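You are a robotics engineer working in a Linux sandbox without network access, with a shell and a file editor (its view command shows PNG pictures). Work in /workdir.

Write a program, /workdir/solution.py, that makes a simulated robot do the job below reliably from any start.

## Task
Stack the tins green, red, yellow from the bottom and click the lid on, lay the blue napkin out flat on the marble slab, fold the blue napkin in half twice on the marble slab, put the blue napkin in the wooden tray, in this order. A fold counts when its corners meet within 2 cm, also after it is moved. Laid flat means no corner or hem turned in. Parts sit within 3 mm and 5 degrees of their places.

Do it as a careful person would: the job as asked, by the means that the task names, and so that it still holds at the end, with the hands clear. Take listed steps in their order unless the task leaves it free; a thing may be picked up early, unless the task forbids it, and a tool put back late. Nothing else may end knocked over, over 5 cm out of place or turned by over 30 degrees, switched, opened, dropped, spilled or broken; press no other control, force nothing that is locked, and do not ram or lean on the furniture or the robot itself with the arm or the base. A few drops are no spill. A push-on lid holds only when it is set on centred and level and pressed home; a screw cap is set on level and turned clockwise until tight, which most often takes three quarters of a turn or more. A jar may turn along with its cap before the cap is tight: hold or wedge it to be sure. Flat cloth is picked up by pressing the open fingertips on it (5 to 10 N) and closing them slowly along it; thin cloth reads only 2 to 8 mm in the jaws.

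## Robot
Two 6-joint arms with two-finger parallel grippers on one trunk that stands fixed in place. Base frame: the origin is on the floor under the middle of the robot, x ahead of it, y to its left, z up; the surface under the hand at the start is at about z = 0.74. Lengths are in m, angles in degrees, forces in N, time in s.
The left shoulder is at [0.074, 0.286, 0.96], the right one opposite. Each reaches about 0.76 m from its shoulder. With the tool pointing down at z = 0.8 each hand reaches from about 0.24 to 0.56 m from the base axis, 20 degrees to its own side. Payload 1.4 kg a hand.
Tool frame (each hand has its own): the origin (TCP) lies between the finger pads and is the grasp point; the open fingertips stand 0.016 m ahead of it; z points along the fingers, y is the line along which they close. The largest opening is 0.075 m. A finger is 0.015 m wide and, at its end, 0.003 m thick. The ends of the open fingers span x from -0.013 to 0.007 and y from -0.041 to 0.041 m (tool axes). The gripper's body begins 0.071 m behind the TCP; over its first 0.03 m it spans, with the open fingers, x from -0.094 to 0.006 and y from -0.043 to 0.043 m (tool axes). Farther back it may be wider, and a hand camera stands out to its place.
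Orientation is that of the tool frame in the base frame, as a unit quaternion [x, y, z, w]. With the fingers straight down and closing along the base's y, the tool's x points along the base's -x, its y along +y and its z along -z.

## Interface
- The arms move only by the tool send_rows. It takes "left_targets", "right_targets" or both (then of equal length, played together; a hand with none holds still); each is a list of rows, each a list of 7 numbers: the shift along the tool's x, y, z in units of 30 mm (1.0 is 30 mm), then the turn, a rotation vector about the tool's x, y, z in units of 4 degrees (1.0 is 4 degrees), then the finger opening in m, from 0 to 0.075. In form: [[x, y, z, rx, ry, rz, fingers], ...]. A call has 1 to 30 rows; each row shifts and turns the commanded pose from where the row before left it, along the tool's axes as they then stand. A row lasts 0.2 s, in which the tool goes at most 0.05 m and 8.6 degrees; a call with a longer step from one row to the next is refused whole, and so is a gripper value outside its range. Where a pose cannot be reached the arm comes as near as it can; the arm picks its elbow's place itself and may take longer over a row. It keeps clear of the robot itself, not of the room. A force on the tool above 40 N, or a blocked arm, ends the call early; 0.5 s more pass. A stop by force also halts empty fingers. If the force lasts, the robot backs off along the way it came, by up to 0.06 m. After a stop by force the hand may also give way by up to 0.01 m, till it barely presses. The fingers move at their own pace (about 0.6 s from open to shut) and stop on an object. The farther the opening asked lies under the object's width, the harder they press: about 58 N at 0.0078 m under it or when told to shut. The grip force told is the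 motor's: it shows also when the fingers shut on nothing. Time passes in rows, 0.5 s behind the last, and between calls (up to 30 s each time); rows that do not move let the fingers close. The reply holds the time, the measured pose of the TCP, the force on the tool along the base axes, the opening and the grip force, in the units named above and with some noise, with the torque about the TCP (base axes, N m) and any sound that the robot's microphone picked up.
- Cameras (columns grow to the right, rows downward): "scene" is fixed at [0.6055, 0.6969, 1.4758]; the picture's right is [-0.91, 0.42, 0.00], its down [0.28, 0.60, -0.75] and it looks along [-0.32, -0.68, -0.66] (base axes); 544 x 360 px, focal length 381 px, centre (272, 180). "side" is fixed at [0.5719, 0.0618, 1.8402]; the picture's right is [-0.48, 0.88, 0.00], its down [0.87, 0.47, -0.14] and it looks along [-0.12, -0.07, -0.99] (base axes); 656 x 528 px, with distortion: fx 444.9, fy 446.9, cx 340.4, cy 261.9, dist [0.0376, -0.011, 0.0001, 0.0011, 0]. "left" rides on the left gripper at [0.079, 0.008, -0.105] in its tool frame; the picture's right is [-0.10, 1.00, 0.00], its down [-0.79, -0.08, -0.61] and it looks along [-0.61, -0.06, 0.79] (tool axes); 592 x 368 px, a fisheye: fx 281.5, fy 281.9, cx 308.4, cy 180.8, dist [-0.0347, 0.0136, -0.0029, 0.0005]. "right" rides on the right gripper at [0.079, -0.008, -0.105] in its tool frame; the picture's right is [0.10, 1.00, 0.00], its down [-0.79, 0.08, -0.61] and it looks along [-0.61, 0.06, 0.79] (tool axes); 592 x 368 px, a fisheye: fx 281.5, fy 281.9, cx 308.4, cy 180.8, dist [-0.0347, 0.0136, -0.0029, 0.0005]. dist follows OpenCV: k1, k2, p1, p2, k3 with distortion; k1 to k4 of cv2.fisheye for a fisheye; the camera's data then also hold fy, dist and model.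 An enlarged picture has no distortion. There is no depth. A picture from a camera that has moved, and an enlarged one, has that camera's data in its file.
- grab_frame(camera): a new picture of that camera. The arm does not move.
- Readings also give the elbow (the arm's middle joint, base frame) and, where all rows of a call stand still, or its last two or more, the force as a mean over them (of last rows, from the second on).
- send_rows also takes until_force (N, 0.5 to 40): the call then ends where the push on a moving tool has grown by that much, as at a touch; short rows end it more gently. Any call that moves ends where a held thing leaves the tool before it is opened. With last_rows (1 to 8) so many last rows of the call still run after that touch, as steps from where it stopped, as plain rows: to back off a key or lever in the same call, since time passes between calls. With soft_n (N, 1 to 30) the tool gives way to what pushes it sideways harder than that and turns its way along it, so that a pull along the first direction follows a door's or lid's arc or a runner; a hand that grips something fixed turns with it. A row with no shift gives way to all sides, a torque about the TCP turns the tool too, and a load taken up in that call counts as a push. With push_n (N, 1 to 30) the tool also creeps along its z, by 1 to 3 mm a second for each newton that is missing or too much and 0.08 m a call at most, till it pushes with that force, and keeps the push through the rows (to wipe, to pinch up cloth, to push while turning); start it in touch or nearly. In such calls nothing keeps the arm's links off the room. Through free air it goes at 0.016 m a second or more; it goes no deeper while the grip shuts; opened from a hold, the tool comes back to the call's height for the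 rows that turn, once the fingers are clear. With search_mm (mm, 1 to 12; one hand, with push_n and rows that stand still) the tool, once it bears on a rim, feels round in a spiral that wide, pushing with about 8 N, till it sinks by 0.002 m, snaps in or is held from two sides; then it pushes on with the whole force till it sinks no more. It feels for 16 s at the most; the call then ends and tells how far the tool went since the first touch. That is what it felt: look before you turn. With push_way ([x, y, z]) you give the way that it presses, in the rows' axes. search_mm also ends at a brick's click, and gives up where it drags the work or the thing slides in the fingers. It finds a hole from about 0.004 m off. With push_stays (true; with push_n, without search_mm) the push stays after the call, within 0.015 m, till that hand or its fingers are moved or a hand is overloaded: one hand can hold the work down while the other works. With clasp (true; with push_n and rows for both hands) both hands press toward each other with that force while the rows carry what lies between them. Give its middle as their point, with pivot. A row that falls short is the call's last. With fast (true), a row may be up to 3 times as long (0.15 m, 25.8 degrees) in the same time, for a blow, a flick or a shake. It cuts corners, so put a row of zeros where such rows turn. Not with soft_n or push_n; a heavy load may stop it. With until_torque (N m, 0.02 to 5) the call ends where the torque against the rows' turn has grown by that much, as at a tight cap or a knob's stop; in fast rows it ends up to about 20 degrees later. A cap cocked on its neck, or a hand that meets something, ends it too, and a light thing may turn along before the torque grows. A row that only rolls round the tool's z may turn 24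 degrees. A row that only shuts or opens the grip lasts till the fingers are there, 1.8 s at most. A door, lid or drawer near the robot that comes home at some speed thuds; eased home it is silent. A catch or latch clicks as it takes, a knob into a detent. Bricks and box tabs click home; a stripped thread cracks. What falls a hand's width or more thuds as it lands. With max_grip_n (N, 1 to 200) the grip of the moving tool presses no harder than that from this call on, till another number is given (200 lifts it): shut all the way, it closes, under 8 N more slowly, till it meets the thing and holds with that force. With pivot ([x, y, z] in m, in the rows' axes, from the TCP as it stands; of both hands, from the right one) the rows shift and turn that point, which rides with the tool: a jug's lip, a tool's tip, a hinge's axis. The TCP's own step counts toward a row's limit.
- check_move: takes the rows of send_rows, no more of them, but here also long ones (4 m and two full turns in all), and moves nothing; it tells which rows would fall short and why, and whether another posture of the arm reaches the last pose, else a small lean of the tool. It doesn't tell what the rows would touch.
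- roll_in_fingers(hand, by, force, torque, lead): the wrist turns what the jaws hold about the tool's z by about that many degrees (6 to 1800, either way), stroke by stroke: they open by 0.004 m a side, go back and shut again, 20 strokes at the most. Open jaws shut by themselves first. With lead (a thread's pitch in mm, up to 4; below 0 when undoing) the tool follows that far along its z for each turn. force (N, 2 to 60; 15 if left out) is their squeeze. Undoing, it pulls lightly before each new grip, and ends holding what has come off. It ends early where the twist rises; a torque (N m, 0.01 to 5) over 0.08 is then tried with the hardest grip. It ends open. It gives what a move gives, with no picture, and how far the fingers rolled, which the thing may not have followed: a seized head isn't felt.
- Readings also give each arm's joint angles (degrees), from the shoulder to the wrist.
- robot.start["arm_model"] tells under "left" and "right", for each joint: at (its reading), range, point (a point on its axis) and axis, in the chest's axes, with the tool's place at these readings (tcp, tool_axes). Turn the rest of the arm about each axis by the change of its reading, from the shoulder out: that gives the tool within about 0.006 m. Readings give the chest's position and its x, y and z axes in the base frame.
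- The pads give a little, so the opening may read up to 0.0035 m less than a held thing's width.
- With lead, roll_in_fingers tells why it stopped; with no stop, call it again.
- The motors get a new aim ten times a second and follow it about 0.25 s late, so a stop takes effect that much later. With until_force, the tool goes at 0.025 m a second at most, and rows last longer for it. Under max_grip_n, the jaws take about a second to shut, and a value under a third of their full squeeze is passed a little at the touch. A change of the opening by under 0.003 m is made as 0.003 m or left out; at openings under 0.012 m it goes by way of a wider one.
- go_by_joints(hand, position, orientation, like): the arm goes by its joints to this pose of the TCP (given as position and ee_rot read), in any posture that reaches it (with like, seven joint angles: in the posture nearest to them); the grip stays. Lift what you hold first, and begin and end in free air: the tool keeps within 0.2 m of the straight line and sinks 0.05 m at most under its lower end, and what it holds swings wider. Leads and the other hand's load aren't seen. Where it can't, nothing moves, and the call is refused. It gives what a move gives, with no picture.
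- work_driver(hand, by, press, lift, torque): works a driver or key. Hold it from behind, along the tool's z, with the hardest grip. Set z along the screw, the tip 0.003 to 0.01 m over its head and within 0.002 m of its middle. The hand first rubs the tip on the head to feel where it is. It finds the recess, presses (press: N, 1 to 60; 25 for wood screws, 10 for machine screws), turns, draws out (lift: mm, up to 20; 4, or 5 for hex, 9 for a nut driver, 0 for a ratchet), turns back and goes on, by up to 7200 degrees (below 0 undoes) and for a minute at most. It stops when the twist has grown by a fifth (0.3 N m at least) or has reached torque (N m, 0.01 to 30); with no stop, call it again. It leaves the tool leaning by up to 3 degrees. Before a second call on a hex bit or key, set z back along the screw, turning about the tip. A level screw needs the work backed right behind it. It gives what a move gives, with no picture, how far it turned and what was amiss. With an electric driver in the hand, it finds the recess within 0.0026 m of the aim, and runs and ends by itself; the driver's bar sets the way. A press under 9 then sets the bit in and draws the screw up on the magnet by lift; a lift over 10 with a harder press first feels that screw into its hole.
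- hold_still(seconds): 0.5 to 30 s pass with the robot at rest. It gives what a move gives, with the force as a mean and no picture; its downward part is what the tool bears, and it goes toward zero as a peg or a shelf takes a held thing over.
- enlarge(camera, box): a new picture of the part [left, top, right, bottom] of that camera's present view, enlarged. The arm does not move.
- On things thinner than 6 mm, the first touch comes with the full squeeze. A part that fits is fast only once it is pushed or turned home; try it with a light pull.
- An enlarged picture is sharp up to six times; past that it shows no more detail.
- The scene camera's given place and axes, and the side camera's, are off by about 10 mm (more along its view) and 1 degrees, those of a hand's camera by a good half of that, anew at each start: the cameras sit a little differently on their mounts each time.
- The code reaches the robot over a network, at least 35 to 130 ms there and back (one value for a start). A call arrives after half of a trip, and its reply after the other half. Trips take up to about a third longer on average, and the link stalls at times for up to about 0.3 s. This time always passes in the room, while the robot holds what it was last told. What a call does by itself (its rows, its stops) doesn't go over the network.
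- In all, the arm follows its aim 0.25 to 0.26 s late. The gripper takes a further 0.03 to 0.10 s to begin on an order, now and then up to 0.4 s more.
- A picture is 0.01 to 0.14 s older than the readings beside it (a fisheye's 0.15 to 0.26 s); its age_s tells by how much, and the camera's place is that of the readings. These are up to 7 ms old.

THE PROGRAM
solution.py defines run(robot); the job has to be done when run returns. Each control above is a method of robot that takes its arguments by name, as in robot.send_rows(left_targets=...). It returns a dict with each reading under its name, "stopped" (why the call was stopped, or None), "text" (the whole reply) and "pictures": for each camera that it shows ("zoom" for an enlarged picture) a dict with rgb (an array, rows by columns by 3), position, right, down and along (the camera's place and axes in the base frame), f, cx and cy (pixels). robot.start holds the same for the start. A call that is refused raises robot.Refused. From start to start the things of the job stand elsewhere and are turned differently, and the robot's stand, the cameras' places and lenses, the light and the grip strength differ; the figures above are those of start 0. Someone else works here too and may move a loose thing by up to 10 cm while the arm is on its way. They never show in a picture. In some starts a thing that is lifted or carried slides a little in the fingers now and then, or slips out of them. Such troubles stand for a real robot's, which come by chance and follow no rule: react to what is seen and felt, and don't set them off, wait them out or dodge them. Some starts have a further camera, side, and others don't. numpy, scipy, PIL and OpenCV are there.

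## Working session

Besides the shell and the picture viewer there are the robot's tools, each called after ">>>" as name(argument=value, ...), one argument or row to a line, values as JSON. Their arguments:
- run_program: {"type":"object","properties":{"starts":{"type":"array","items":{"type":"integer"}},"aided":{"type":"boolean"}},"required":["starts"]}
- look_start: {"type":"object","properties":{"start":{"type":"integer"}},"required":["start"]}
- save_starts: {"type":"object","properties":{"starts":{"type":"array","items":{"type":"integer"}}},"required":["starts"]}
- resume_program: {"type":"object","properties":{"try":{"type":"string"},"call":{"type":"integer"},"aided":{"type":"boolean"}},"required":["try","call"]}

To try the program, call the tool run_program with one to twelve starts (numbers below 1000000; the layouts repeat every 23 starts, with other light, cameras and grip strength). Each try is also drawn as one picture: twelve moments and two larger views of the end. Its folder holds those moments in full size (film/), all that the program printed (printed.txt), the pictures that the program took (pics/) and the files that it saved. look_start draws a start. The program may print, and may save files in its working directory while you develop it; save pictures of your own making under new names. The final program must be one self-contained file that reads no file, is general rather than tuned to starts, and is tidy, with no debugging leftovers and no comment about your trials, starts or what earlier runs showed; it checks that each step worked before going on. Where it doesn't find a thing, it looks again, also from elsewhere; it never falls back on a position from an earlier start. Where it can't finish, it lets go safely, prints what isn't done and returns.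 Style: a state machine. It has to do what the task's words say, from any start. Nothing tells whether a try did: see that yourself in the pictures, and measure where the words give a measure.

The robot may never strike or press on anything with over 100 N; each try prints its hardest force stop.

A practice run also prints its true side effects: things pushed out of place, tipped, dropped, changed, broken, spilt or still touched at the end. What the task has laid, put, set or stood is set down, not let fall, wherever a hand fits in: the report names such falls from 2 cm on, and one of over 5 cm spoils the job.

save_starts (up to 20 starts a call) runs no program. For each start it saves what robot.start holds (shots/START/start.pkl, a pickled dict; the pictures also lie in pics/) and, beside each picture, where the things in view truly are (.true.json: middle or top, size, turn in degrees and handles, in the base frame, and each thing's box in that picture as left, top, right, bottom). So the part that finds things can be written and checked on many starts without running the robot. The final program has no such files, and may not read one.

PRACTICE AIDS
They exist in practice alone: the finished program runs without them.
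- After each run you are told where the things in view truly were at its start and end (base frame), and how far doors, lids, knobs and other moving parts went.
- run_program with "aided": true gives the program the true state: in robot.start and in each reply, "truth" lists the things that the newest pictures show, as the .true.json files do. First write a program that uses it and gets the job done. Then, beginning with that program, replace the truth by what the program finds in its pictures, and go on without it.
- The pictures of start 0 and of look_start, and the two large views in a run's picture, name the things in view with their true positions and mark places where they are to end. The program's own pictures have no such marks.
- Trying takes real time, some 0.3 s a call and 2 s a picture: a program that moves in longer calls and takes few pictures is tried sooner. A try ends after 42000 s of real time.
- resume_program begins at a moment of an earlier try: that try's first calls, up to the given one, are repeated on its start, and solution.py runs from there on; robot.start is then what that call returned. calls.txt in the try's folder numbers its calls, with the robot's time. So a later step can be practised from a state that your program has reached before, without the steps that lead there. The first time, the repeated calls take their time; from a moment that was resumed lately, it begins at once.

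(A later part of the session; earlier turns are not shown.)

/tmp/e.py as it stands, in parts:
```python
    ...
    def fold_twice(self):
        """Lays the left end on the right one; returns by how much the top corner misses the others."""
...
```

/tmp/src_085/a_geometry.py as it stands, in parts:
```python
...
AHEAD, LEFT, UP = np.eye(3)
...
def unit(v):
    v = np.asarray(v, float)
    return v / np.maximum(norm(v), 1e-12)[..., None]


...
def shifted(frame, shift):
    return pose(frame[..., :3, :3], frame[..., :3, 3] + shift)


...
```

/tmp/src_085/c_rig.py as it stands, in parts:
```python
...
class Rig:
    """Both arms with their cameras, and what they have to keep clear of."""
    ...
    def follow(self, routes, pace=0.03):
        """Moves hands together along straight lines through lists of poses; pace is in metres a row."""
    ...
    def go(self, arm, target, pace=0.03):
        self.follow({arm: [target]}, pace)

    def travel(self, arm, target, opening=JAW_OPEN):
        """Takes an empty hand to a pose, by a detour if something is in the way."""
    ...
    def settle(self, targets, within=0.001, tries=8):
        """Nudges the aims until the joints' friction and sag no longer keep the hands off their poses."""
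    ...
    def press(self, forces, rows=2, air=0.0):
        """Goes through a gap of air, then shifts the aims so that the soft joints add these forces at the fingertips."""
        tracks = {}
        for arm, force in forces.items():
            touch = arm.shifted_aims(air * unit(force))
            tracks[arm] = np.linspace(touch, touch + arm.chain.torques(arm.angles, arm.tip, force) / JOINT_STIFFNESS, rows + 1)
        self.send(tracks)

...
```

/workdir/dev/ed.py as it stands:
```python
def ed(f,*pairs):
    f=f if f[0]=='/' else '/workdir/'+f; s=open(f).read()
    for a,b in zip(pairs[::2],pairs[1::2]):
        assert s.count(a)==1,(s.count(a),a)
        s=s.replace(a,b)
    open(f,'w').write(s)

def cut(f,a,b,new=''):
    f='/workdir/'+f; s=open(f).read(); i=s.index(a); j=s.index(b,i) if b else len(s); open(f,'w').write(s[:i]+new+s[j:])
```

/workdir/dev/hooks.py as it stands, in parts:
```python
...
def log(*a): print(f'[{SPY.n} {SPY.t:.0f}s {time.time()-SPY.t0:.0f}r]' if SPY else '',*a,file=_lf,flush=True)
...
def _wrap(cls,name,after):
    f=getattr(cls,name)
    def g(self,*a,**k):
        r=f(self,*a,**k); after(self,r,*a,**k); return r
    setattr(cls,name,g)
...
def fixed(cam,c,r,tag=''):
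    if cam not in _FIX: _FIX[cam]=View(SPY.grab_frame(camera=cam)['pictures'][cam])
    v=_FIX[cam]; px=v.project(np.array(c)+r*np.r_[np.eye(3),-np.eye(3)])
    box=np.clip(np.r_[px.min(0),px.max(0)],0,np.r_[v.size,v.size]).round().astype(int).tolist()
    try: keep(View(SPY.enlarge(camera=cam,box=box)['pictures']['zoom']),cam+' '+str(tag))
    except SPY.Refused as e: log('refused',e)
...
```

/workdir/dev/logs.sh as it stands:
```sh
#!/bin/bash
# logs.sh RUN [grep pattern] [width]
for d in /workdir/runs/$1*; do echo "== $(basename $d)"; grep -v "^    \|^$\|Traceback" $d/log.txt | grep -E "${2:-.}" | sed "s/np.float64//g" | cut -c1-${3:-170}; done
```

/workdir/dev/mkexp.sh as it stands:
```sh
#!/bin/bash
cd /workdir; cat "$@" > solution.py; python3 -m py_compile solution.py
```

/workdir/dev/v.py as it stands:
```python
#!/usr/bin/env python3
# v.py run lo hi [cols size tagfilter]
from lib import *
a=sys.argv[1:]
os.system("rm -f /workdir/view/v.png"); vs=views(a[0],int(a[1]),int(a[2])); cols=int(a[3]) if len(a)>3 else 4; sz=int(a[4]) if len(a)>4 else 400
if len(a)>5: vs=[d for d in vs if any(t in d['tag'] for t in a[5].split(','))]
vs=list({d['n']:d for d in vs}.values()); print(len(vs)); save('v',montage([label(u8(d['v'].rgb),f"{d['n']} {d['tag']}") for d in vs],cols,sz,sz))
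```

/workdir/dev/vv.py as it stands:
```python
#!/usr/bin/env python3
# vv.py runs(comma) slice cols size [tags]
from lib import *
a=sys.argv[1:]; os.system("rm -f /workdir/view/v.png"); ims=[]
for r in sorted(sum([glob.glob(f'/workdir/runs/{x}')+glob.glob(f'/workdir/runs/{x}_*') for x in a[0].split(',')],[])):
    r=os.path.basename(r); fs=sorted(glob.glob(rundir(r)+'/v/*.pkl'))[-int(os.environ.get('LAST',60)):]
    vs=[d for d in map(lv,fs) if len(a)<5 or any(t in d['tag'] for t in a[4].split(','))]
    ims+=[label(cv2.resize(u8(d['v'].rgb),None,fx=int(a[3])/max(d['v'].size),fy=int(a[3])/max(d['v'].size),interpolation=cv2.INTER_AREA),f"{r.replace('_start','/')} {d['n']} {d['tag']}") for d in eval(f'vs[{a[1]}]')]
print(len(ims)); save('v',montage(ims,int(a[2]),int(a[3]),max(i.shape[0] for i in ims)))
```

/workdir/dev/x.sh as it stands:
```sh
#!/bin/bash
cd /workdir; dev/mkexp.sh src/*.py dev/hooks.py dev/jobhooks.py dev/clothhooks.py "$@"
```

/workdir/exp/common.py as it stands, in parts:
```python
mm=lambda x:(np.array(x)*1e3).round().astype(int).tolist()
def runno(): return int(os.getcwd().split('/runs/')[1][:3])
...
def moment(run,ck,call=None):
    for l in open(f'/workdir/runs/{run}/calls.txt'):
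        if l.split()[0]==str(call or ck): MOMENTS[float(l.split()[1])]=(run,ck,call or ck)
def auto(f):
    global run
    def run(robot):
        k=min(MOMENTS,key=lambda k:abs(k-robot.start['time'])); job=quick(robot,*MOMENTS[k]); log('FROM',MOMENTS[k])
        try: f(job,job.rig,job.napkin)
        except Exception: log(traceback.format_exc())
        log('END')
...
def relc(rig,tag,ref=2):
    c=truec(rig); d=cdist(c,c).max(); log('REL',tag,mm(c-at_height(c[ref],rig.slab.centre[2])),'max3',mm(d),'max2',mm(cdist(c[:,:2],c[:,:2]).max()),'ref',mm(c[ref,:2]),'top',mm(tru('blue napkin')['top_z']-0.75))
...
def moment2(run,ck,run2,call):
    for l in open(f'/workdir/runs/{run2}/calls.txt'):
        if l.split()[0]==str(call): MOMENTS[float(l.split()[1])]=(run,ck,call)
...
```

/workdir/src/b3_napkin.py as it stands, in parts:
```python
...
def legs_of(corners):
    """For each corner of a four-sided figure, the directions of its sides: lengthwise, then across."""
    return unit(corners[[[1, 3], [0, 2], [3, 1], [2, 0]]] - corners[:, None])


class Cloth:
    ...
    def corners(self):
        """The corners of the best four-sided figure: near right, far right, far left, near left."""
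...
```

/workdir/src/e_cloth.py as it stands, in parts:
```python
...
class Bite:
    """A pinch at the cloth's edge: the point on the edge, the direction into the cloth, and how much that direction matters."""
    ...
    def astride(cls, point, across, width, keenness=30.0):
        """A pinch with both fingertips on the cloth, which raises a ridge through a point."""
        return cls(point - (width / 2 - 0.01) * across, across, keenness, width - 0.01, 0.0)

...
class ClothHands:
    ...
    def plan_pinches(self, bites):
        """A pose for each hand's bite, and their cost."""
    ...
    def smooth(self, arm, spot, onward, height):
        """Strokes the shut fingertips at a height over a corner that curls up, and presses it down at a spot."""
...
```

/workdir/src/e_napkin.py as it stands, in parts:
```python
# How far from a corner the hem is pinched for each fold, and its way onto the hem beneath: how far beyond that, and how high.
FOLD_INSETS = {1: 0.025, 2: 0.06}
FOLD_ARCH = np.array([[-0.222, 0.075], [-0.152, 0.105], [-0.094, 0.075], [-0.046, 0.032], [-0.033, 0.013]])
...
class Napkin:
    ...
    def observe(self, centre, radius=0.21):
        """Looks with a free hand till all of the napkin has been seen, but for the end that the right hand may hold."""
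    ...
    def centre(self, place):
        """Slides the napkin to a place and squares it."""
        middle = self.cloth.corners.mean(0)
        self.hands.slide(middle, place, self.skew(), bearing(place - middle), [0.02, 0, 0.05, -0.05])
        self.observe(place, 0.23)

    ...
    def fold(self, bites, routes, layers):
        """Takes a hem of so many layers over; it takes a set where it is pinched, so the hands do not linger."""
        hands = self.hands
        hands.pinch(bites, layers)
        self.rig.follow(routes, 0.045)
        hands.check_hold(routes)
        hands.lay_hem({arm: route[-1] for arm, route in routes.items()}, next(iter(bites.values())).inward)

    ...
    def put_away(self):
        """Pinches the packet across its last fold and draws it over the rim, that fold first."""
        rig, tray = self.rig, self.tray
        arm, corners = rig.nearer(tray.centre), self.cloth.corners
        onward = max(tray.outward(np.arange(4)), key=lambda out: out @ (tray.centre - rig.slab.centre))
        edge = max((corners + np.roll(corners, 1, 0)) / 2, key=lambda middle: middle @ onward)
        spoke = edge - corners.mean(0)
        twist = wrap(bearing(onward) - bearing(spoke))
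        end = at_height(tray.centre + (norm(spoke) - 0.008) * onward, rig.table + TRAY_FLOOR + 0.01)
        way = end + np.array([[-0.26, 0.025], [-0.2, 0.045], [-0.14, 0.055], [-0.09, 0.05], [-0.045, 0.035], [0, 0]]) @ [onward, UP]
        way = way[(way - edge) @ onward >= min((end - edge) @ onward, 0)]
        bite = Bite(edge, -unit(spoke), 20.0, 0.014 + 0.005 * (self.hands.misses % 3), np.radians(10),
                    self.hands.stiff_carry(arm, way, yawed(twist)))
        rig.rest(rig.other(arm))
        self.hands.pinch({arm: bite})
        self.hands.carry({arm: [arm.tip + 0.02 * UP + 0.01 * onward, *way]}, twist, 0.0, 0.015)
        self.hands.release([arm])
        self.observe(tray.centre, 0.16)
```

View /workdir/view/v.png

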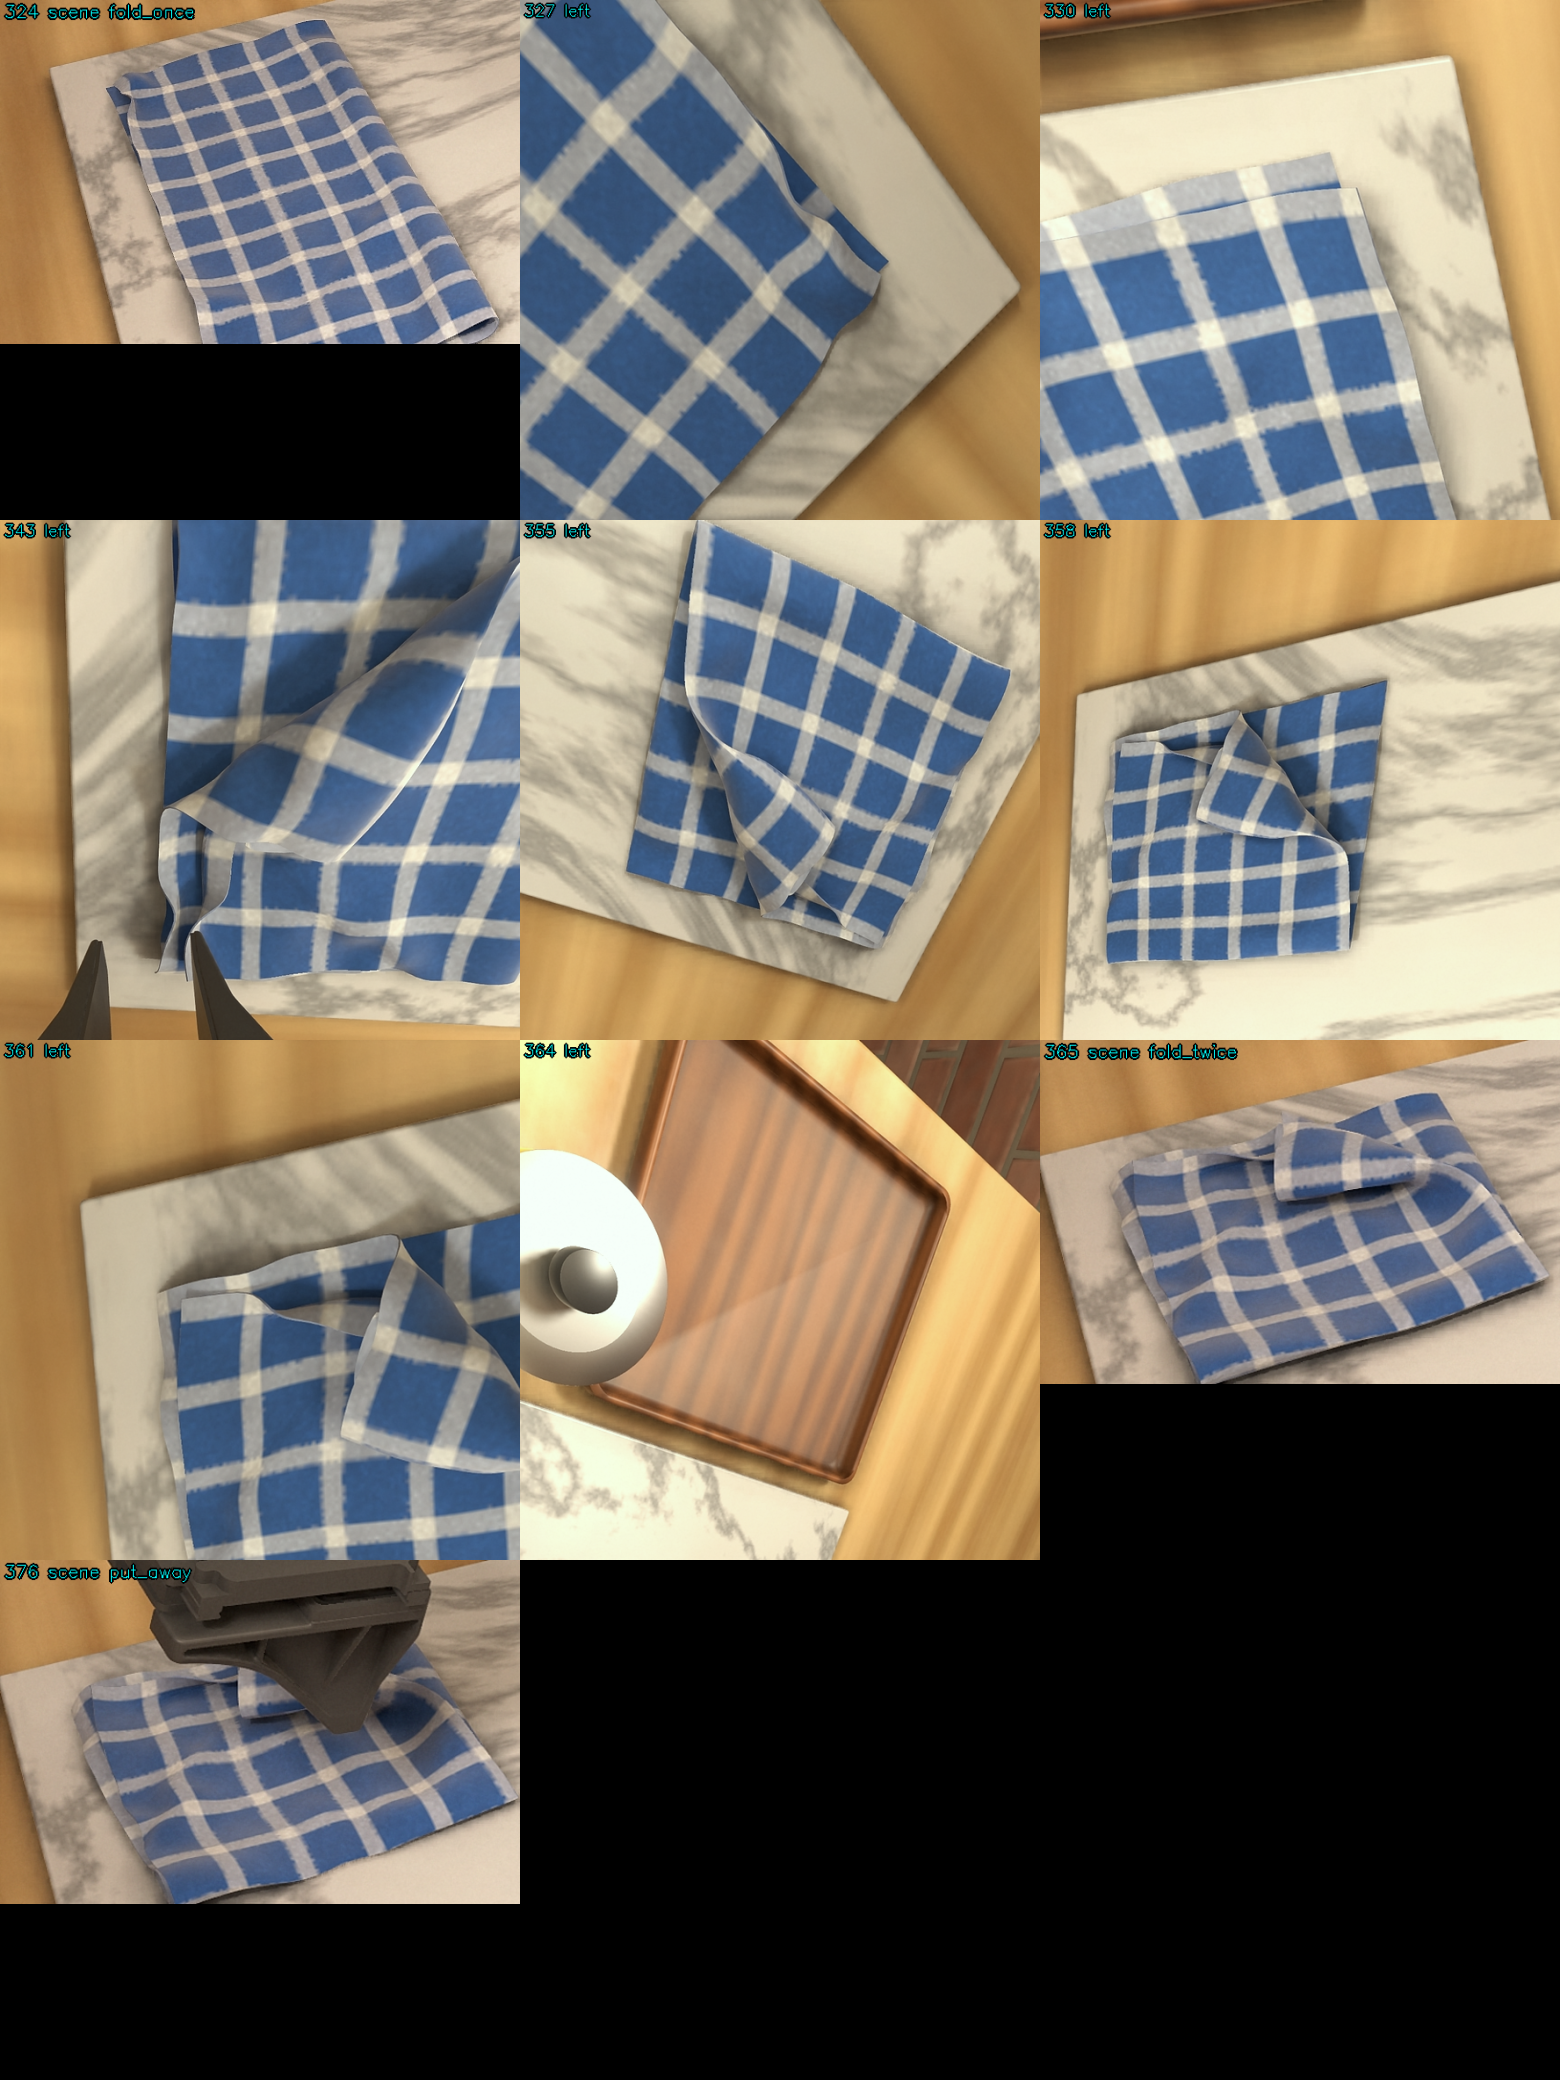

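```bash
cd /workdir && sed -n '335,345p' runs/099_start15/calls.txt | cut -c1-150; ls runs/099_start15/ck; cat > exp/k.py <<'EOF'
FOLD_TOLERANCE=np.inf
moment('099_start15',322)
moment('099_start15',322,340)
def f(job,rig,n):
    r=runno(); arm=rig.left; h=n.hands
    aside,back=legs_of(n.cloth.corners)[1]; beneath=n.cloth.corners[1]; mid=beneath+0.07*(aside+back)
    def show(t): fixed('scene',mid,0.1,t); relc(rig,t)
    if r==100:
        show('pressed'); log(mm(arm.tip-beneath))
        p=arm.pose; p[2,3]=rig.slab.centre[2]
        for k,(a,b,z) in enumerate([(0,0.003,0.011),(0.025,0.006,0.012),(0.05,0.006,0.012),(0.07,0.003,0.014),(0.075,0,0.05)]):
            rig.go(arm,shifted(p,a*aside+b*back+z*UP),0.014); log(mm(arm.tip-beneath)); show(str(k))
    else:
        if r==101: FOLD_INSETS[2]=0.07
        if r==102:
            fo=Rig.follow; Rig.follow=lambda rig,routes,pace=0.03: fo(rig,routes,0.018 if pace==0.045 else pace)
        n.fold_twice(); show('folded')
auto(f)
EOF
dev/x.sh exp/common.py exp/k.py && python3 -c "import solution"
```

```text
335 464.3 s send_rows
336 465.5 s send_rows
337 467.5 s send_rows
338 470.2 s send_rows
339 472.6 s send_rows
340 473.8 s send_rows
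341 476.3 s send_rows
342 477.4 s hold_still
343 477.5 s enlarge
344 478.5 s send_rows
345 479.5 s send_rows
0295.pkl
0322.pkl
0364.pkl
0375.pkl
```

>>> resume_program(
  try="099_start15",
  call=340,
  aided=true,
)

```text
start 15: the program ran to its end; ended at 480 s after 12 calls; force stops 0; side effects: none; picture: runs/100_start15/film.png
truly, at the start (base frame, m): green tiffin tin middle [0.295, 0.54, 0.763], turned -90.0 degrees; red tiffin tin middle [0.307, 0.056, 0.763], turned -113.0 degrees; yellow tiffin tin middle [0.277, 0.66, 0.763], turned 119.0 degrees; tiffin lid middle [0.272, -0.083, 0.754], turned 131.0 degrees; blue napkin middle [0.556, 0.024, 0.76], its own corners [[0.559, 0.053, 0.741], [0.631, -0.002, 0.742], [0.59, 0.061, 0.778], [0.464, 0.024, 0.741]], 21% lying open; marble slab top [0.41, 0.29, 0.75], turned -90.0 degrees; lunch tray top [0.468, 0.6, 0.745], turned -89.0 degrees; wooden tray middle [0.468, 0.6, 0.751], turned -89.0 degrees
truly, at the end (base frame, m): green tiffin tin middle [0.295, 0.54, 0.763], turned -90.0 degrees; red tiffin tin middle [0.295, 0.541, 0.803], turned -43.0 degrees; yellow tiffin tin middle [0.295, 0.542, 0.843], turned 121.0 degrees; tiffin lid middle [0.295, 0.542, 0.874], turned -148.0 degrees; blue napkin middle [0.444, 0.218, 0.755], its own corners [[0.485, 0.12, 0.758], [0.479, 0.135, 0.778], [0.484, 0.128, 0.751], [0.48, 0.125, 0.751]], 26% lying open; marble slab top [0.41, 0.29, 0.75], turned -90.0 degrees; lunch tray top [0.468, 0.6, 0.745], turned -89.0 degrees
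```

>>> resume_program(
  try="099_start15",
  call=322,
  aided=true,
)

```text
start 15: the program ran to its end; ended at 499 s after 40 calls; force stops 0; side effects: none; picture: runs/101_start15/film.png
truly, at the start (base frame, m): green tiffin tin middle [0.295, 0.54, 0.763], turned -90.0 degrees; red tiffin tin middle [0.307, 0.056, 0.763], turned -113.0 degrees; yellow tiffin tin middle [0.277, 0.66, 0.763], turned 119.0 degrees; tiffin lid middle [0.272, -0.083, 0.754], turned 131.0 degrees; blue napkin middle [0.556, 0.024, 0.76], its own corners [[0.559, 0.053, 0.741], [0.631, -0.002, 0.742], [0.59, 0.061, 0.778], [0.464, 0.024, 0.741]], 21% lying open; marble slab top [0.41, 0.29, 0.75], turned -90.0 degrees; lunch tray top [0.468, 0.6, 0.745], turned -89.0 degrees; wooden tray middle [0.468, 0.6, 0.751], turned -89.0 degrees
truly, at the end (base frame, m): green tiffin tin middle [0.295, 0.54, 0.763], turned -90.0 degrees; red tiffin tin middle [0.295, 0.541, 0.803], turned -43.0 degrees; yellow tiffin tin middle [0.295, 0.542, 0.843], turned 121.0 degrees; tiffin lid middle [0.295, 0.542, 0.874], turned -148.0 degrees; blue napkin middle [0.485, 0.214, 0.754], its own corners [[0.57, 0.15, 0.751], [0.564, 0.149, 0.765], [0.563, 0.149, 0.751], [0.559, 0.142, 0.751]], 26% lying open; marble slab top [0.41, 0.29, 0.75], turned -90.0 degrees; lunch tray top [0.468, 0.6, 0.745], turned -89.0 degrees
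```

>>> resume_program(
  try="099_start15",
  call=322,
  aided=true,
)

```text
start 15: the program ran to its end; ended at 502 s after 40 calls; force stops 0; side effects: none; picture: runs/102_start15/film.png
truly, at the start (base frame, m): green tiffin tin middle [0.295, 0.54, 0.763], turned -90.0 degrees; red tiffin tin middle [0.307, 0.056, 0.763], turned -113.0 degrees; yellow tiffin tin middle [0.277, 0.66, 0.763], turned 119.0 degrees; tiffin lid middle [0.272, -0.083, 0.754], turned 131.0 degrees; blue napkin middle [0.556, 0.024, 0.76], its own corners [[0.559, 0.053, 0.741], [0.631, -0.002, 0.742], [0.59, 0.061, 0.778], [0.464, 0.024, 0.741]], 21% lying open; marble slab top [0.41, 0.29, 0.75], turned -90.0 degrees; lunch tray top [0.468, 0.6, 0.745], turned -89.0 degrees; wooden tray middle [0.468, 0.6, 0.751], turned -89.0 degrees
truly, at the end (base frame, m): green tiffin tin middle [0.295, 0.54, 0.763], turned -90.0 degrees; red tiffin tin middle [0.295, 0.541, 0.803], turned -43.0 degrees; yellow tiffin tin middle [0.295, 0.542, 0.843], turned 121.0 degrees; tiffin lid middle [0.295, 0.542, 0.874], turned -148.0 degrees; blue napkin middle [0.485, 0.215, 0.754], its own corners [[0.568, 0.148, 0.751], [0.559, 0.148, 0.762], [0.563, 0.15, 0.751], [0.56, 0.143, 0.751]], 25% lying open; marble slab top [0.41, 0.29, 0.75], turned -90.0 degrees; lunch tray top [0.468, 0.6, 0.745], turned -89.0 degrees
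```

```bash
cd /workdir && for r in 100 101 102; do dev/logs.sh $r "\] \[|REL|drawn|landed|SPREAD|SETB|Err" 200; done; cd dev; python3 vv.py 100,101,102 : 4 420 scene
```

```text
== 100_start15
[342 474s 3r] REL pressed [[1, -8, 9], [-18, 17, 34], [0, 0, 1], [-5, -5, 1]] max3 42 max2 31 ref [564, 151] top 34
[342 474s 3r] [-54, -4, 4]
[343 475s 9r] [-54, -1, 5]
[344 475s 10r] REL 0 [[2, -8, 8], [-18, 17, 34], [0, 0, 1], [-5, -5, 1]] max3 42 max2 32 ref [563, 151] top 34
[345 476s 18r] [-77, 2, 5]
[346 476s 19r] REL 1 [[1, -8, 9], [-15, 28, 36], [0, 0, 1], [-5, -4, 1]] max3 48 max2 39 ref [538, 148] top 36
[347 477s 27r] [-102, -1, 5]
[348 477s 28r] REL 2 [[0, -9, 11], [-12, 35, 35], [0, 0, 1], [-5, -4, 1]] max3 52 max2 46 ref [511, 140] top 35
[349 478s 37r] [-125, -5, 5]
[350 478s 39r] REL 3 [[1, -9, 9], [-6, 41, 33], [0, 0, 1], [-5, -3, 1]] max3 56 max2 50 ref [484, 131] top 33
[351 479s 46r] [-134, -7, 35]
[352 479s 47r] REL 4 [[1, -8, 8], [-5, 7, 28], [0, 0, 1], [-4, -3, 1]] max3 29 max2 16 ref [485, 130] top 32
== 101_start15
[336 467s 42r]   drawn [('left', 2.8, [0, -15, 2], 'yaw 4 z [ 0.01 -0.02 -1.  ]')]
[337 470s 53r]   landed [([0, 1, 0], [-0.0, -0.04, -1.0], [[71, -12, 10], [53, 31, -7], [67, -19, -18], [61, -23, -18]])]
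[340 476s 74r] SPREAD released [18, 3, 10, 19, 20, 7] [[567, 150, 2], [563, 149, 20], [564, 149, 1], [559, 144, 1]] top 30
[351 487s 108r] SPREAD smoothed [15, 7, 14, 14, 16, 8] [[570, 150, 1], [564, 149, 15], [563, 149, 1], [559, 142, 1]] top 30
[362 499s 120r] REL folded [[7, 1, 1], [1, 0, 15], [0, 0, 1], [-4, -7, 1]] max3 16 max2 14 ref [564, 151] top 30
== 102_start15
[336 467s 35r]   drawn [('left', 2.8, [2, -16, 2], 'yaw 3 z [ 0.01 -0.02 -1.  ]')]
[337 472s 53r]   landed [([-1, 1, 1], [-0.0, -0.04, -1.0], [[58, -11, 14], [42, 26, -3], [59, -20, -19], [54, -24, -19]])]
[340 478s 76r] SPREAD released [15, 3, 10, 15, 15, 9] [[567, 149, 2], [559, 148, 15], [564, 150, 1], [559, 143, 1]] top 32
[351 489s 121r] SPREAD smoothed [14, 5, 9, 12, 12, 8] [[568, 148, 1], [559, 148, 12], [563, 150, 1], [560, 143, 1]] top 32
[362 501s 134r] REL folded [[5, -2, 1], [-4, -2, 12], [0, 0, 1], [-3, -7, 1]] max3 14 max2 9 ref [564, 152] top 32
8
```

View /workdir/view/v.png

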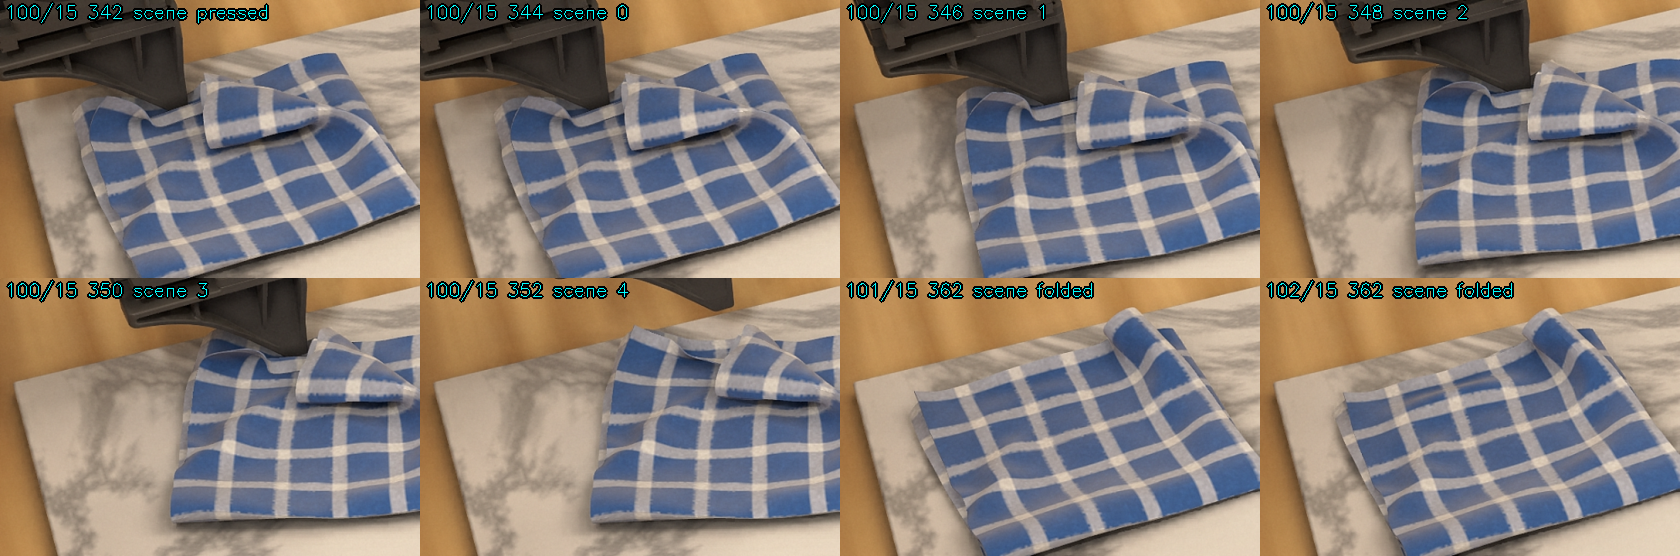

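```bash
cd /workdir && cat > exp/k.py <<'EOF'
FOLD_TOLERANCE=np.inf
moment('099_start15',322)
moment2('099_start15',322,'102_start15',362)
moment('099_start15',364)
def f(job,rig,n):
    r=runno(); arm=rig.left; h=n.hands
    aside,back=legs_of(n.cloth.corners)[1]; beneath=n.cloth.corners[1]; mid=beneath+0.07*(aside+back)
    def show(t): fixed('scene',mid,0.1,t); relc(rig,t)
    if r==103:
        FOLD_INSETS[2]=0.07
        fo=Rig.follow; Rig.follow=lambda rig,routes,pace=0.03: fo(rig,routes,0.018 if pace==0.045 else pace)
        n.fold_twice(); show('folded')
    if r==104:
        h.smooth(arm,beneath+0.13*aside+0.015*back,aside,0.012); show('stroked')
    if r==105:
        d=unit(aside-0.5*back); spot=beneath+0.125*aside+0.02*back
        end=shifted(h.plan_pinches({arm:Bite.astride(spot,d,0.0)})[0][arm],0.014*UP)
        rig.travel(arm,shifted(end,0.04*UP-0.11*d),0.0); rig.go(arm,shifted(end,-0.11*d),0.015); rig.settle({arm:shifted(end,-0.11*d)},0.0015,2); show('0')
        for s in (0.07,0.035,0): rig.go(arm,shifted(end,-s*d),0.01); log(mm(arm.tip-beneath)); show(str(s))
        rig.press({arm:-6*UP},2,0.004); rig.go(arm,shifted(end,0.05*UP),0.015); show('end')
auto(f)
EOF
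dev/x.sh exp/common.py exp/k.py && python3 -c "import solution"
```

```text
(no output)
```

>>> resume_program(
  try="099_start15",
  call=322,
  aided=true,
)

```text
start 15: the program ran to its end; ended at 500 s after 38 calls; force stops 0; side effects: none; picture: runs/103_start15/film.png
truly, at the start (base frame, m): green tiffin tin middle [0.295, 0.54, 0.763], turned -90.0 degrees; red tiffin tin middle [0.307, 0.056, 0.763], turned -113.0 degrees; yellow tiffin tin middle [0.277, 0.66, 0.763], turned 119.0 degrees; tiffin lid middle [0.272, -0.083, 0.754], turned 131.0 degrees; blue napkin middle [0.556, 0.024, 0.76], its own corners [[0.559, 0.053, 0.741], [0.631, -0.002, 0.742], [0.59, 0.061, 0.778], [0.464, 0.024, 0.741]], 21% lying open; marble slab top [0.41, 0.29, 0.75], turned -90.0 degrees; lunch tray top [0.468, 0.6, 0.745], turned -89.0 degrees; wooden tray middle [0.468, 0.6, 0.751], turned -89.0 degrees
truly, at the end (base frame, m): green tiffin tin middle [0.295, 0.54, 0.763], turned -90.0 degrees; red tiffin tin middle [0.295, 0.541, 0.803], turned -43.0 degrees; yellow tiffin tin middle [0.295, 0.542, 0.843], turned 121.0 degrees; tiffin lid middle [0.295, 0.542, 0.874], turned -148.0 degrees; blue napkin middle [0.485, 0.216, 0.754], its own corners [[0.57, 0.149, 0.751], [0.564, 0.149, 0.764], [0.563, 0.151, 0.751], [0.559, 0.144, 0.751]], 25% lying open; marble slab top [0.41, 0.29, 0.75], turned -90.0 degrees; lunch tray top [0.468, 0.6, 0.745], turned -89.0 degrees
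```

>>> resume_program(
  try="102_start15",
  call=362,
  aided=true,
)

```text
start 15: the program ran to its end; ended at 515 s after 11 calls; force stops 0; side effects: none; picture: runs/104_start15/film.png
truly, at the start (base frame, m): green tiffin tin middle [0.295, 0.54, 0.763], turned -90.0 degrees; red tiffin tin middle [0.307, 0.056, 0.763], turned -113.0 degrees; yellow tiffin tin middle [0.277, 0.66, 0.763], turned 119.0 degrees; tiffin lid middle [0.272, -0.083, 0.754], turned 131.0 degrees; blue napkin middle [0.556, 0.024, 0.76], its own corners [[0.559, 0.053, 0.741], [0.631, -0.002, 0.742], [0.59, 0.061, 0.778], [0.464, 0.024, 0.741]], 21% lying open; marble slab top [0.41, 0.29, 0.75], turned -90.0 degrees; lunch tray top [0.468, 0.6, 0.745], turned -89.0 degrees; wooden tray middle [0.468, 0.6, 0.751], turned -89.0 degrees
truly, at the end (base frame, m): green tiffin tin middle [0.295, 0.54, 0.763], turned -90.0 degrees; red tiffin tin middle [0.295, 0.541, 0.803], turned -43.0 degrees; yellow tiffin tin middle [0.295, 0.542, 0.843], turned 121.0 degrees; tiffin lid middle [0.295, 0.542, 0.874], turned -148.0 degrees; blue napkin middle [0.481, 0.214, 0.754], its own corners [[0.564, 0.146, 0.751], [0.541, 0.135, 0.759], [0.562, 0.149, 0.751], [0.559, 0.142, 0.751]], 25% lying open; marble slab top [0.41, 0.29, 0.75], turned -90.0 degrees; lunch tray top [0.468, 0.6, 0.745], turned -89.0 degrees
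```

>>> resume_program(
  try="099_start15",
  call=364,
  aided=true,
)

```text
start 15: the program ran to its end; ended at 520 s after 15 calls; force stops 0; side effects: none; picture: runs/105_start15/film.png
truly, at the start (base frame, m): green tiffin tin middle [0.295, 0.54, 0.763], turned -90.0 degrees; red tiffin tin middle [0.307, 0.056, 0.763], turned -113.0 degrees; yellow tiffin tin middle [0.277, 0.66, 0.763], turned 119.0 degrees; tiffin lid middle [0.272, -0.083, 0.754], turned 131.0 degrees; blue napkin middle [0.556, 0.024, 0.76], its own corners [[0.559, 0.053, 0.741], [0.631, -0.002, 0.742], [0.59, 0.061, 0.778], [0.464, 0.024, 0.741]], 21% lying open; marble slab top [0.41, 0.29, 0.75], turned -90.0 degrees; lunch tray top [0.468, 0.6, 0.745], turned -89.0 degrees; wooden tray middle [0.468, 0.6, 0.751], turned -89.0 degrees
truly, at the end (base frame, m): green tiffin tin middle [0.295, 0.54, 0.763], turned -90.0 degrees; red tiffin tin middle [0.295, 0.541, 0.803], turned -43.0 degrees; yellow tiffin tin middle [0.295, 0.542, 0.843], turned 121.0 degrees; tiffin lid middle [0.295, 0.542, 0.874], turned -148.0 degrees; blue napkin middle [0.482, 0.213, 0.754], its own corners [[0.564, 0.141, 0.751], [0.536, 0.132, 0.765], [0.56, 0.147, 0.751], [0.556, 0.141, 0.751]], 25% lying open; marble slab top [0.41, 0.29, 0.75], turned -90.0 degrees; lunch tray top [0.468, 0.6, 0.745], turned -89.0 degrees; wooden tray middle [0.468, 0.6, 0.751], turned -89.0 degrees
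```

```bash
cd /workdir && for r in 103 104 105; do dev/logs.sh $r "\] \[|REL|SETB|Err" 170; done; cd dev; python3 vv.py 103,104,105 : 4 420 scene
```

```text
== 103_start15
[340 478s 115r] SPREAD released [18, 6, 13, 17, 20, 10] [[569, 149, 1], [564, 150, 18], [563, 151, 1], [557, 143, 1]] top 29
[349 487s 153r] SPREAD smoothed [14, 7, 12, 13, 15, 8] [[570, 149, 1], [564, 149, 14], [563, 151, 1], [559, 144, 1]] top 29
[360 500s 166r] REL folded [[7, -2, 1], [1, -2, 14], [0, 0, 1], [-4, -7, 1]] max3 15 max2 12 ref [564, 153] top 29
== 104_start15
[371 515s 35r] SPREAD smoothed [27, 4, 6, 26, 21, 8] [[564, 146, 1], [541, 135, 9], [562, 149, 1], [559, 142, 1]] top 29
[373 515s 37r] REL stroked [[2, -3, 1], [-21, -14, 9], [0, 0, 1], [-3, -7, 1]] max3 27 max2 25 ref [563, 151] top 29
== 105_start15
[370 512s 11r] REL 0 [[5, -6, 1], [-7, -3, 14], [0, 0, 1], [-3, -6, 1]] max3 18 max2 12 ref [563, 151] top 32
[371 514s 19r] [-67, 49, 9]
[372 514s 20r] REL 0.07 [[5, -6, 1], [-7, -3, 14], [0, 0, 1], [-3, -6, 1]] max3 18 max2 12 ref [563, 151] top 32
[373 515s 28r] [-96, 31, 11]
[374 515s 29r] REL 0.035 [[5, -6, 1], [-10, -5, 14], [0, 0, 1], [-3, -6, 1]] max3 20 max2 15 ref [563, 151] top 28
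[375 517s 37r] [-126, 15, 11]
[376 517s 38r] REL 0 [[5, -6, 1], [-23, -15, 17], [0, 0, 1], [-3, -6, 1]] max3 33 max2 29 ref [563, 151] top 21
[379 520s 53r] REL end [[4, -6, 1], [-24, -15, 15], [0, 0, 1], [-4, -6, 1]] max3 33 max2 29 ref [561, 149] top 24
7
```

View /workdir/view/v.png

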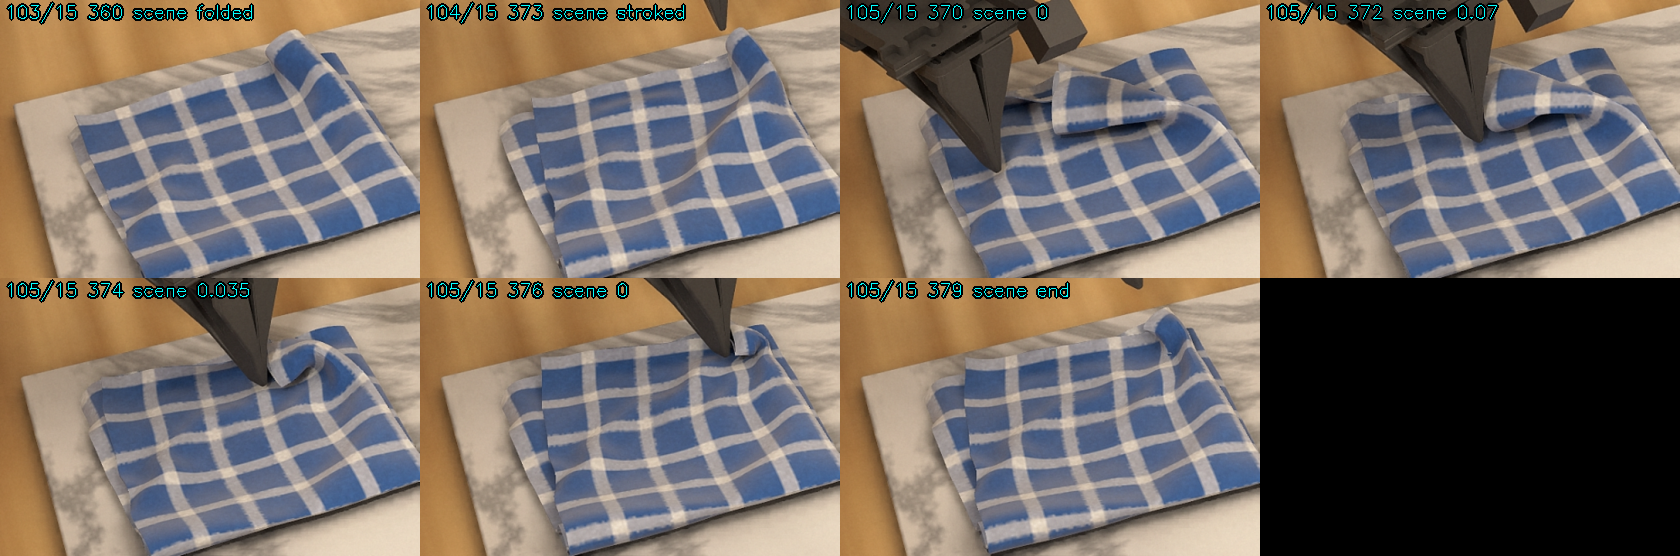

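```bash
cd /workdir/dev && python3 v.py 103 338 360 3 520 left
```

```text
4
```

View /workdir/view/v.png

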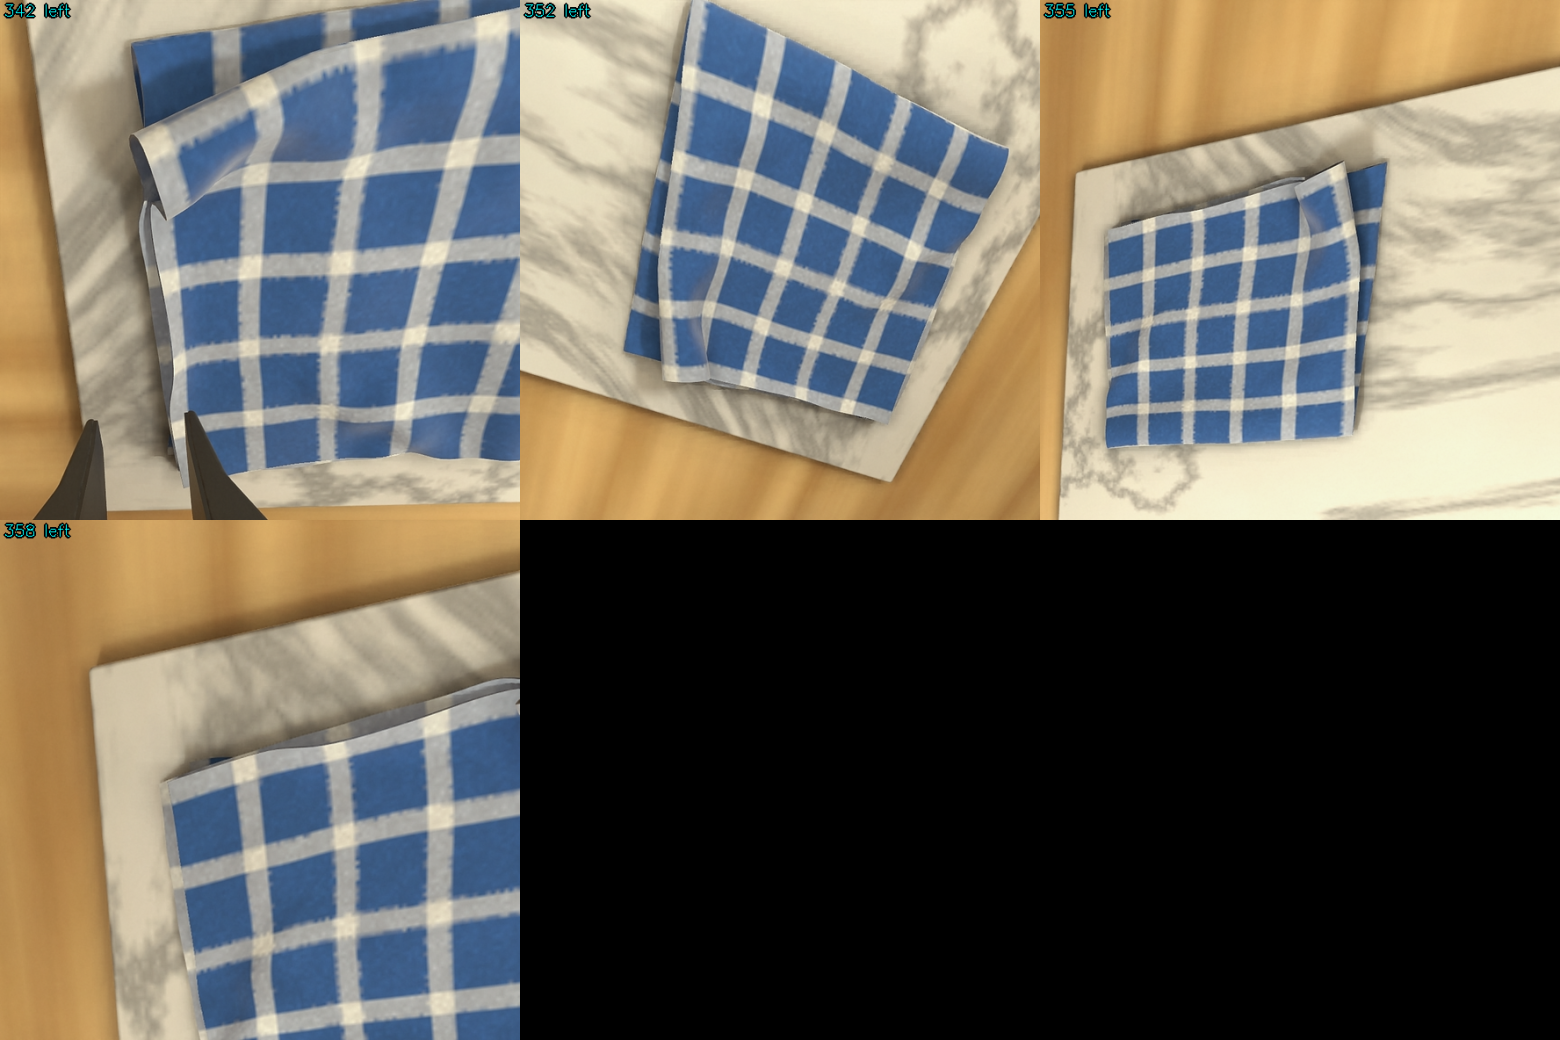

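```bash
cd /workdir && python3 - <<'EOF'
import sys; sys.path.insert(0,'dev')
from ed import *
ed('src/e_napkin.py','{1: 0.025, 2: 0.06}','{1: 0.025, 2: 0.07}',
 '"""Takes a hem of so many layers over; it takes a set where it is pinched, so the hands do not linger."""','"""Takes a hem of so many layers over and lays it down."""',
 'self.rig.follow(routes, 0.045)','self.rig.follow(routes, 0.04 / layers)',
 '0.014 + 0.005 * (self.hands.misses % 3), np.radians(10)','TD[0] + 0.004 * (self.hands.misses % 3), np.radians(TD[1])')
EOF
cat > exp/k.py <<'EOF'
FOLD_TOLERANCE=np.inf
moment2('099_start15',364,'103_start15',360)
def f(job,rig,n):
    global TD
    r=runno(); arm=rig.left; h=n.hands
    TD={106:(0.018,10),107:(0.018,3),108:(0.022,8)}[r]
    n.observe(n.cloth.centre,0.13); relc(rig,'start')
    _wrap(ClothHands,'pinch',lambda *a:(fixed('scene',n.cloth.centre,0.1,'pinched'),relc(rig,'pinched')))
    n.put_away(); fixed('scene',n.cloth.centre,0.1,'tray'); relc(rig,'tray')
auto(f)
EOF
dev/x.sh exp/common.py exp/k.py && python3 -c "import solution"
```

```text
(no output)
```

>>> resume_program(
  try="103_start15",
  call=360,
  aided=true,
)

```text
start 15: the program ran to its end; ended at 516 s after 12 calls; force stops 0; side effects: none; picture: runs/106_start15/film.png
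truly, at the start (base frame, m): green tiffin tin middle [0.295, 0.54, 0.763], turned -90.0 degrees; red tiffin tin middle [0.307, 0.056, 0.763], turned -113.0 degrees; yellow tiffin tin middle [0.277, 0.66, 0.763], turned 119.0 degrees; tiffin lid middle [0.272, -0.083, 0.754], turned 131.0 degrees; blue napkin middle [0.556, 0.024, 0.76], its own corners [[0.559, 0.053, 0.741], [0.631, -0.002, 0.742], [0.59, 0.061, 0.778], [0.464, 0.024, 0.741]], 21% lying open; marble slab top [0.41, 0.29, 0.75], turned -90.0 degrees; lunch tray top [0.468, 0.6, 0.745], turned -89.0 degrees; wooden tray middle [0.468, 0.6, 0.751], turned -89.0 degrees
truly, at the end (base frame, m): green tiffin tin middle [0.295, 0.54, 0.763], turned -90.0 degrees; red tiffin tin middle [0.295, 0.541, 0.803], turned -43.0 degrees; yellow tiffin tin middle [0.295, 0.542, 0.843], turned 121.0 degrees; tiffin lid middle [0.295, 0.542, 0.874], turned -148.0 degrees; blue napkin middle [0.485, 0.212, 0.754], its own corners [[0.569, 0.143, 0.751], [0.564, 0.151, 0.764], [0.562, 0.145, 0.751], [0.557, 0.137, 0.751]], 26% lying open; marble slab top [0.41, 0.29, 0.75], turned -90.0 degrees; lunch tray top [0.468, 0.6, 0.745], turned -89.0 degrees; wooden tray middle [0.468, 0.6, 0.751], turned -89.0 degrees
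```

>>> resume_program(
  try="103_start15",
  call=360,
  aided=true,
)

```text
start 15: the program ran to its end; ended at 531 s after 22 calls; force stops 0; side effects: none; picture: runs/107_start15/film.png
truly, at the start (base frame, m): green tiffin tin middle [0.295, 0.54, 0.763], turned -90.0 degrees; red tiffin tin middle [0.307, 0.056, 0.763], turned -113.0 degrees; yellow tiffin tin middle [0.277, 0.66, 0.763], turned 119.0 degrees; tiffin lid middle [0.272, -0.083, 0.754], turned 131.0 degrees; blue napkin middle [0.556, 0.024, 0.76], its own corners [[0.559, 0.053, 0.741], [0.631, -0.002, 0.742], [0.59, 0.061, 0.778], [0.464, 0.024, 0.741]], 21% lying open; marble slab top [0.41, 0.29, 0.75], turned -90.0 degrees; lunch tray top [0.468, 0.6, 0.745], turned -89.0 degrees; wooden tray middle [0.468, 0.6, 0.751], turned -89.0 degrees
truly, at the end (base frame, m): green tiffin tin middle [0.295, 0.54, 0.763], turned -90.0 degrees; red tiffin tin middle [0.295, 0.541, 0.803], turned -43.0 degrees; yellow tiffin tin middle [0.295, 0.542, 0.843], turned 121.0 degrees; tiffin lid middle [0.295, 0.542, 0.874], turned -148.0 degrees; blue napkin middle [0.458, 0.595, 0.748], its own corners [[0.534, 0.515, 0.746], [0.534, 0.531, 0.758], [0.528, 0.519, 0.746], [0.524, 0.511, 0.746]], 26% lying open; marble slab top [0.41, 0.29, 0.75], turned -90.0 degrees; lunch tray top [0.468, 0.6, 0.745], turned -89.0 degrees; wooden tray middle [0.468, 0.6, 0.751], turned -89.0 degrees
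```

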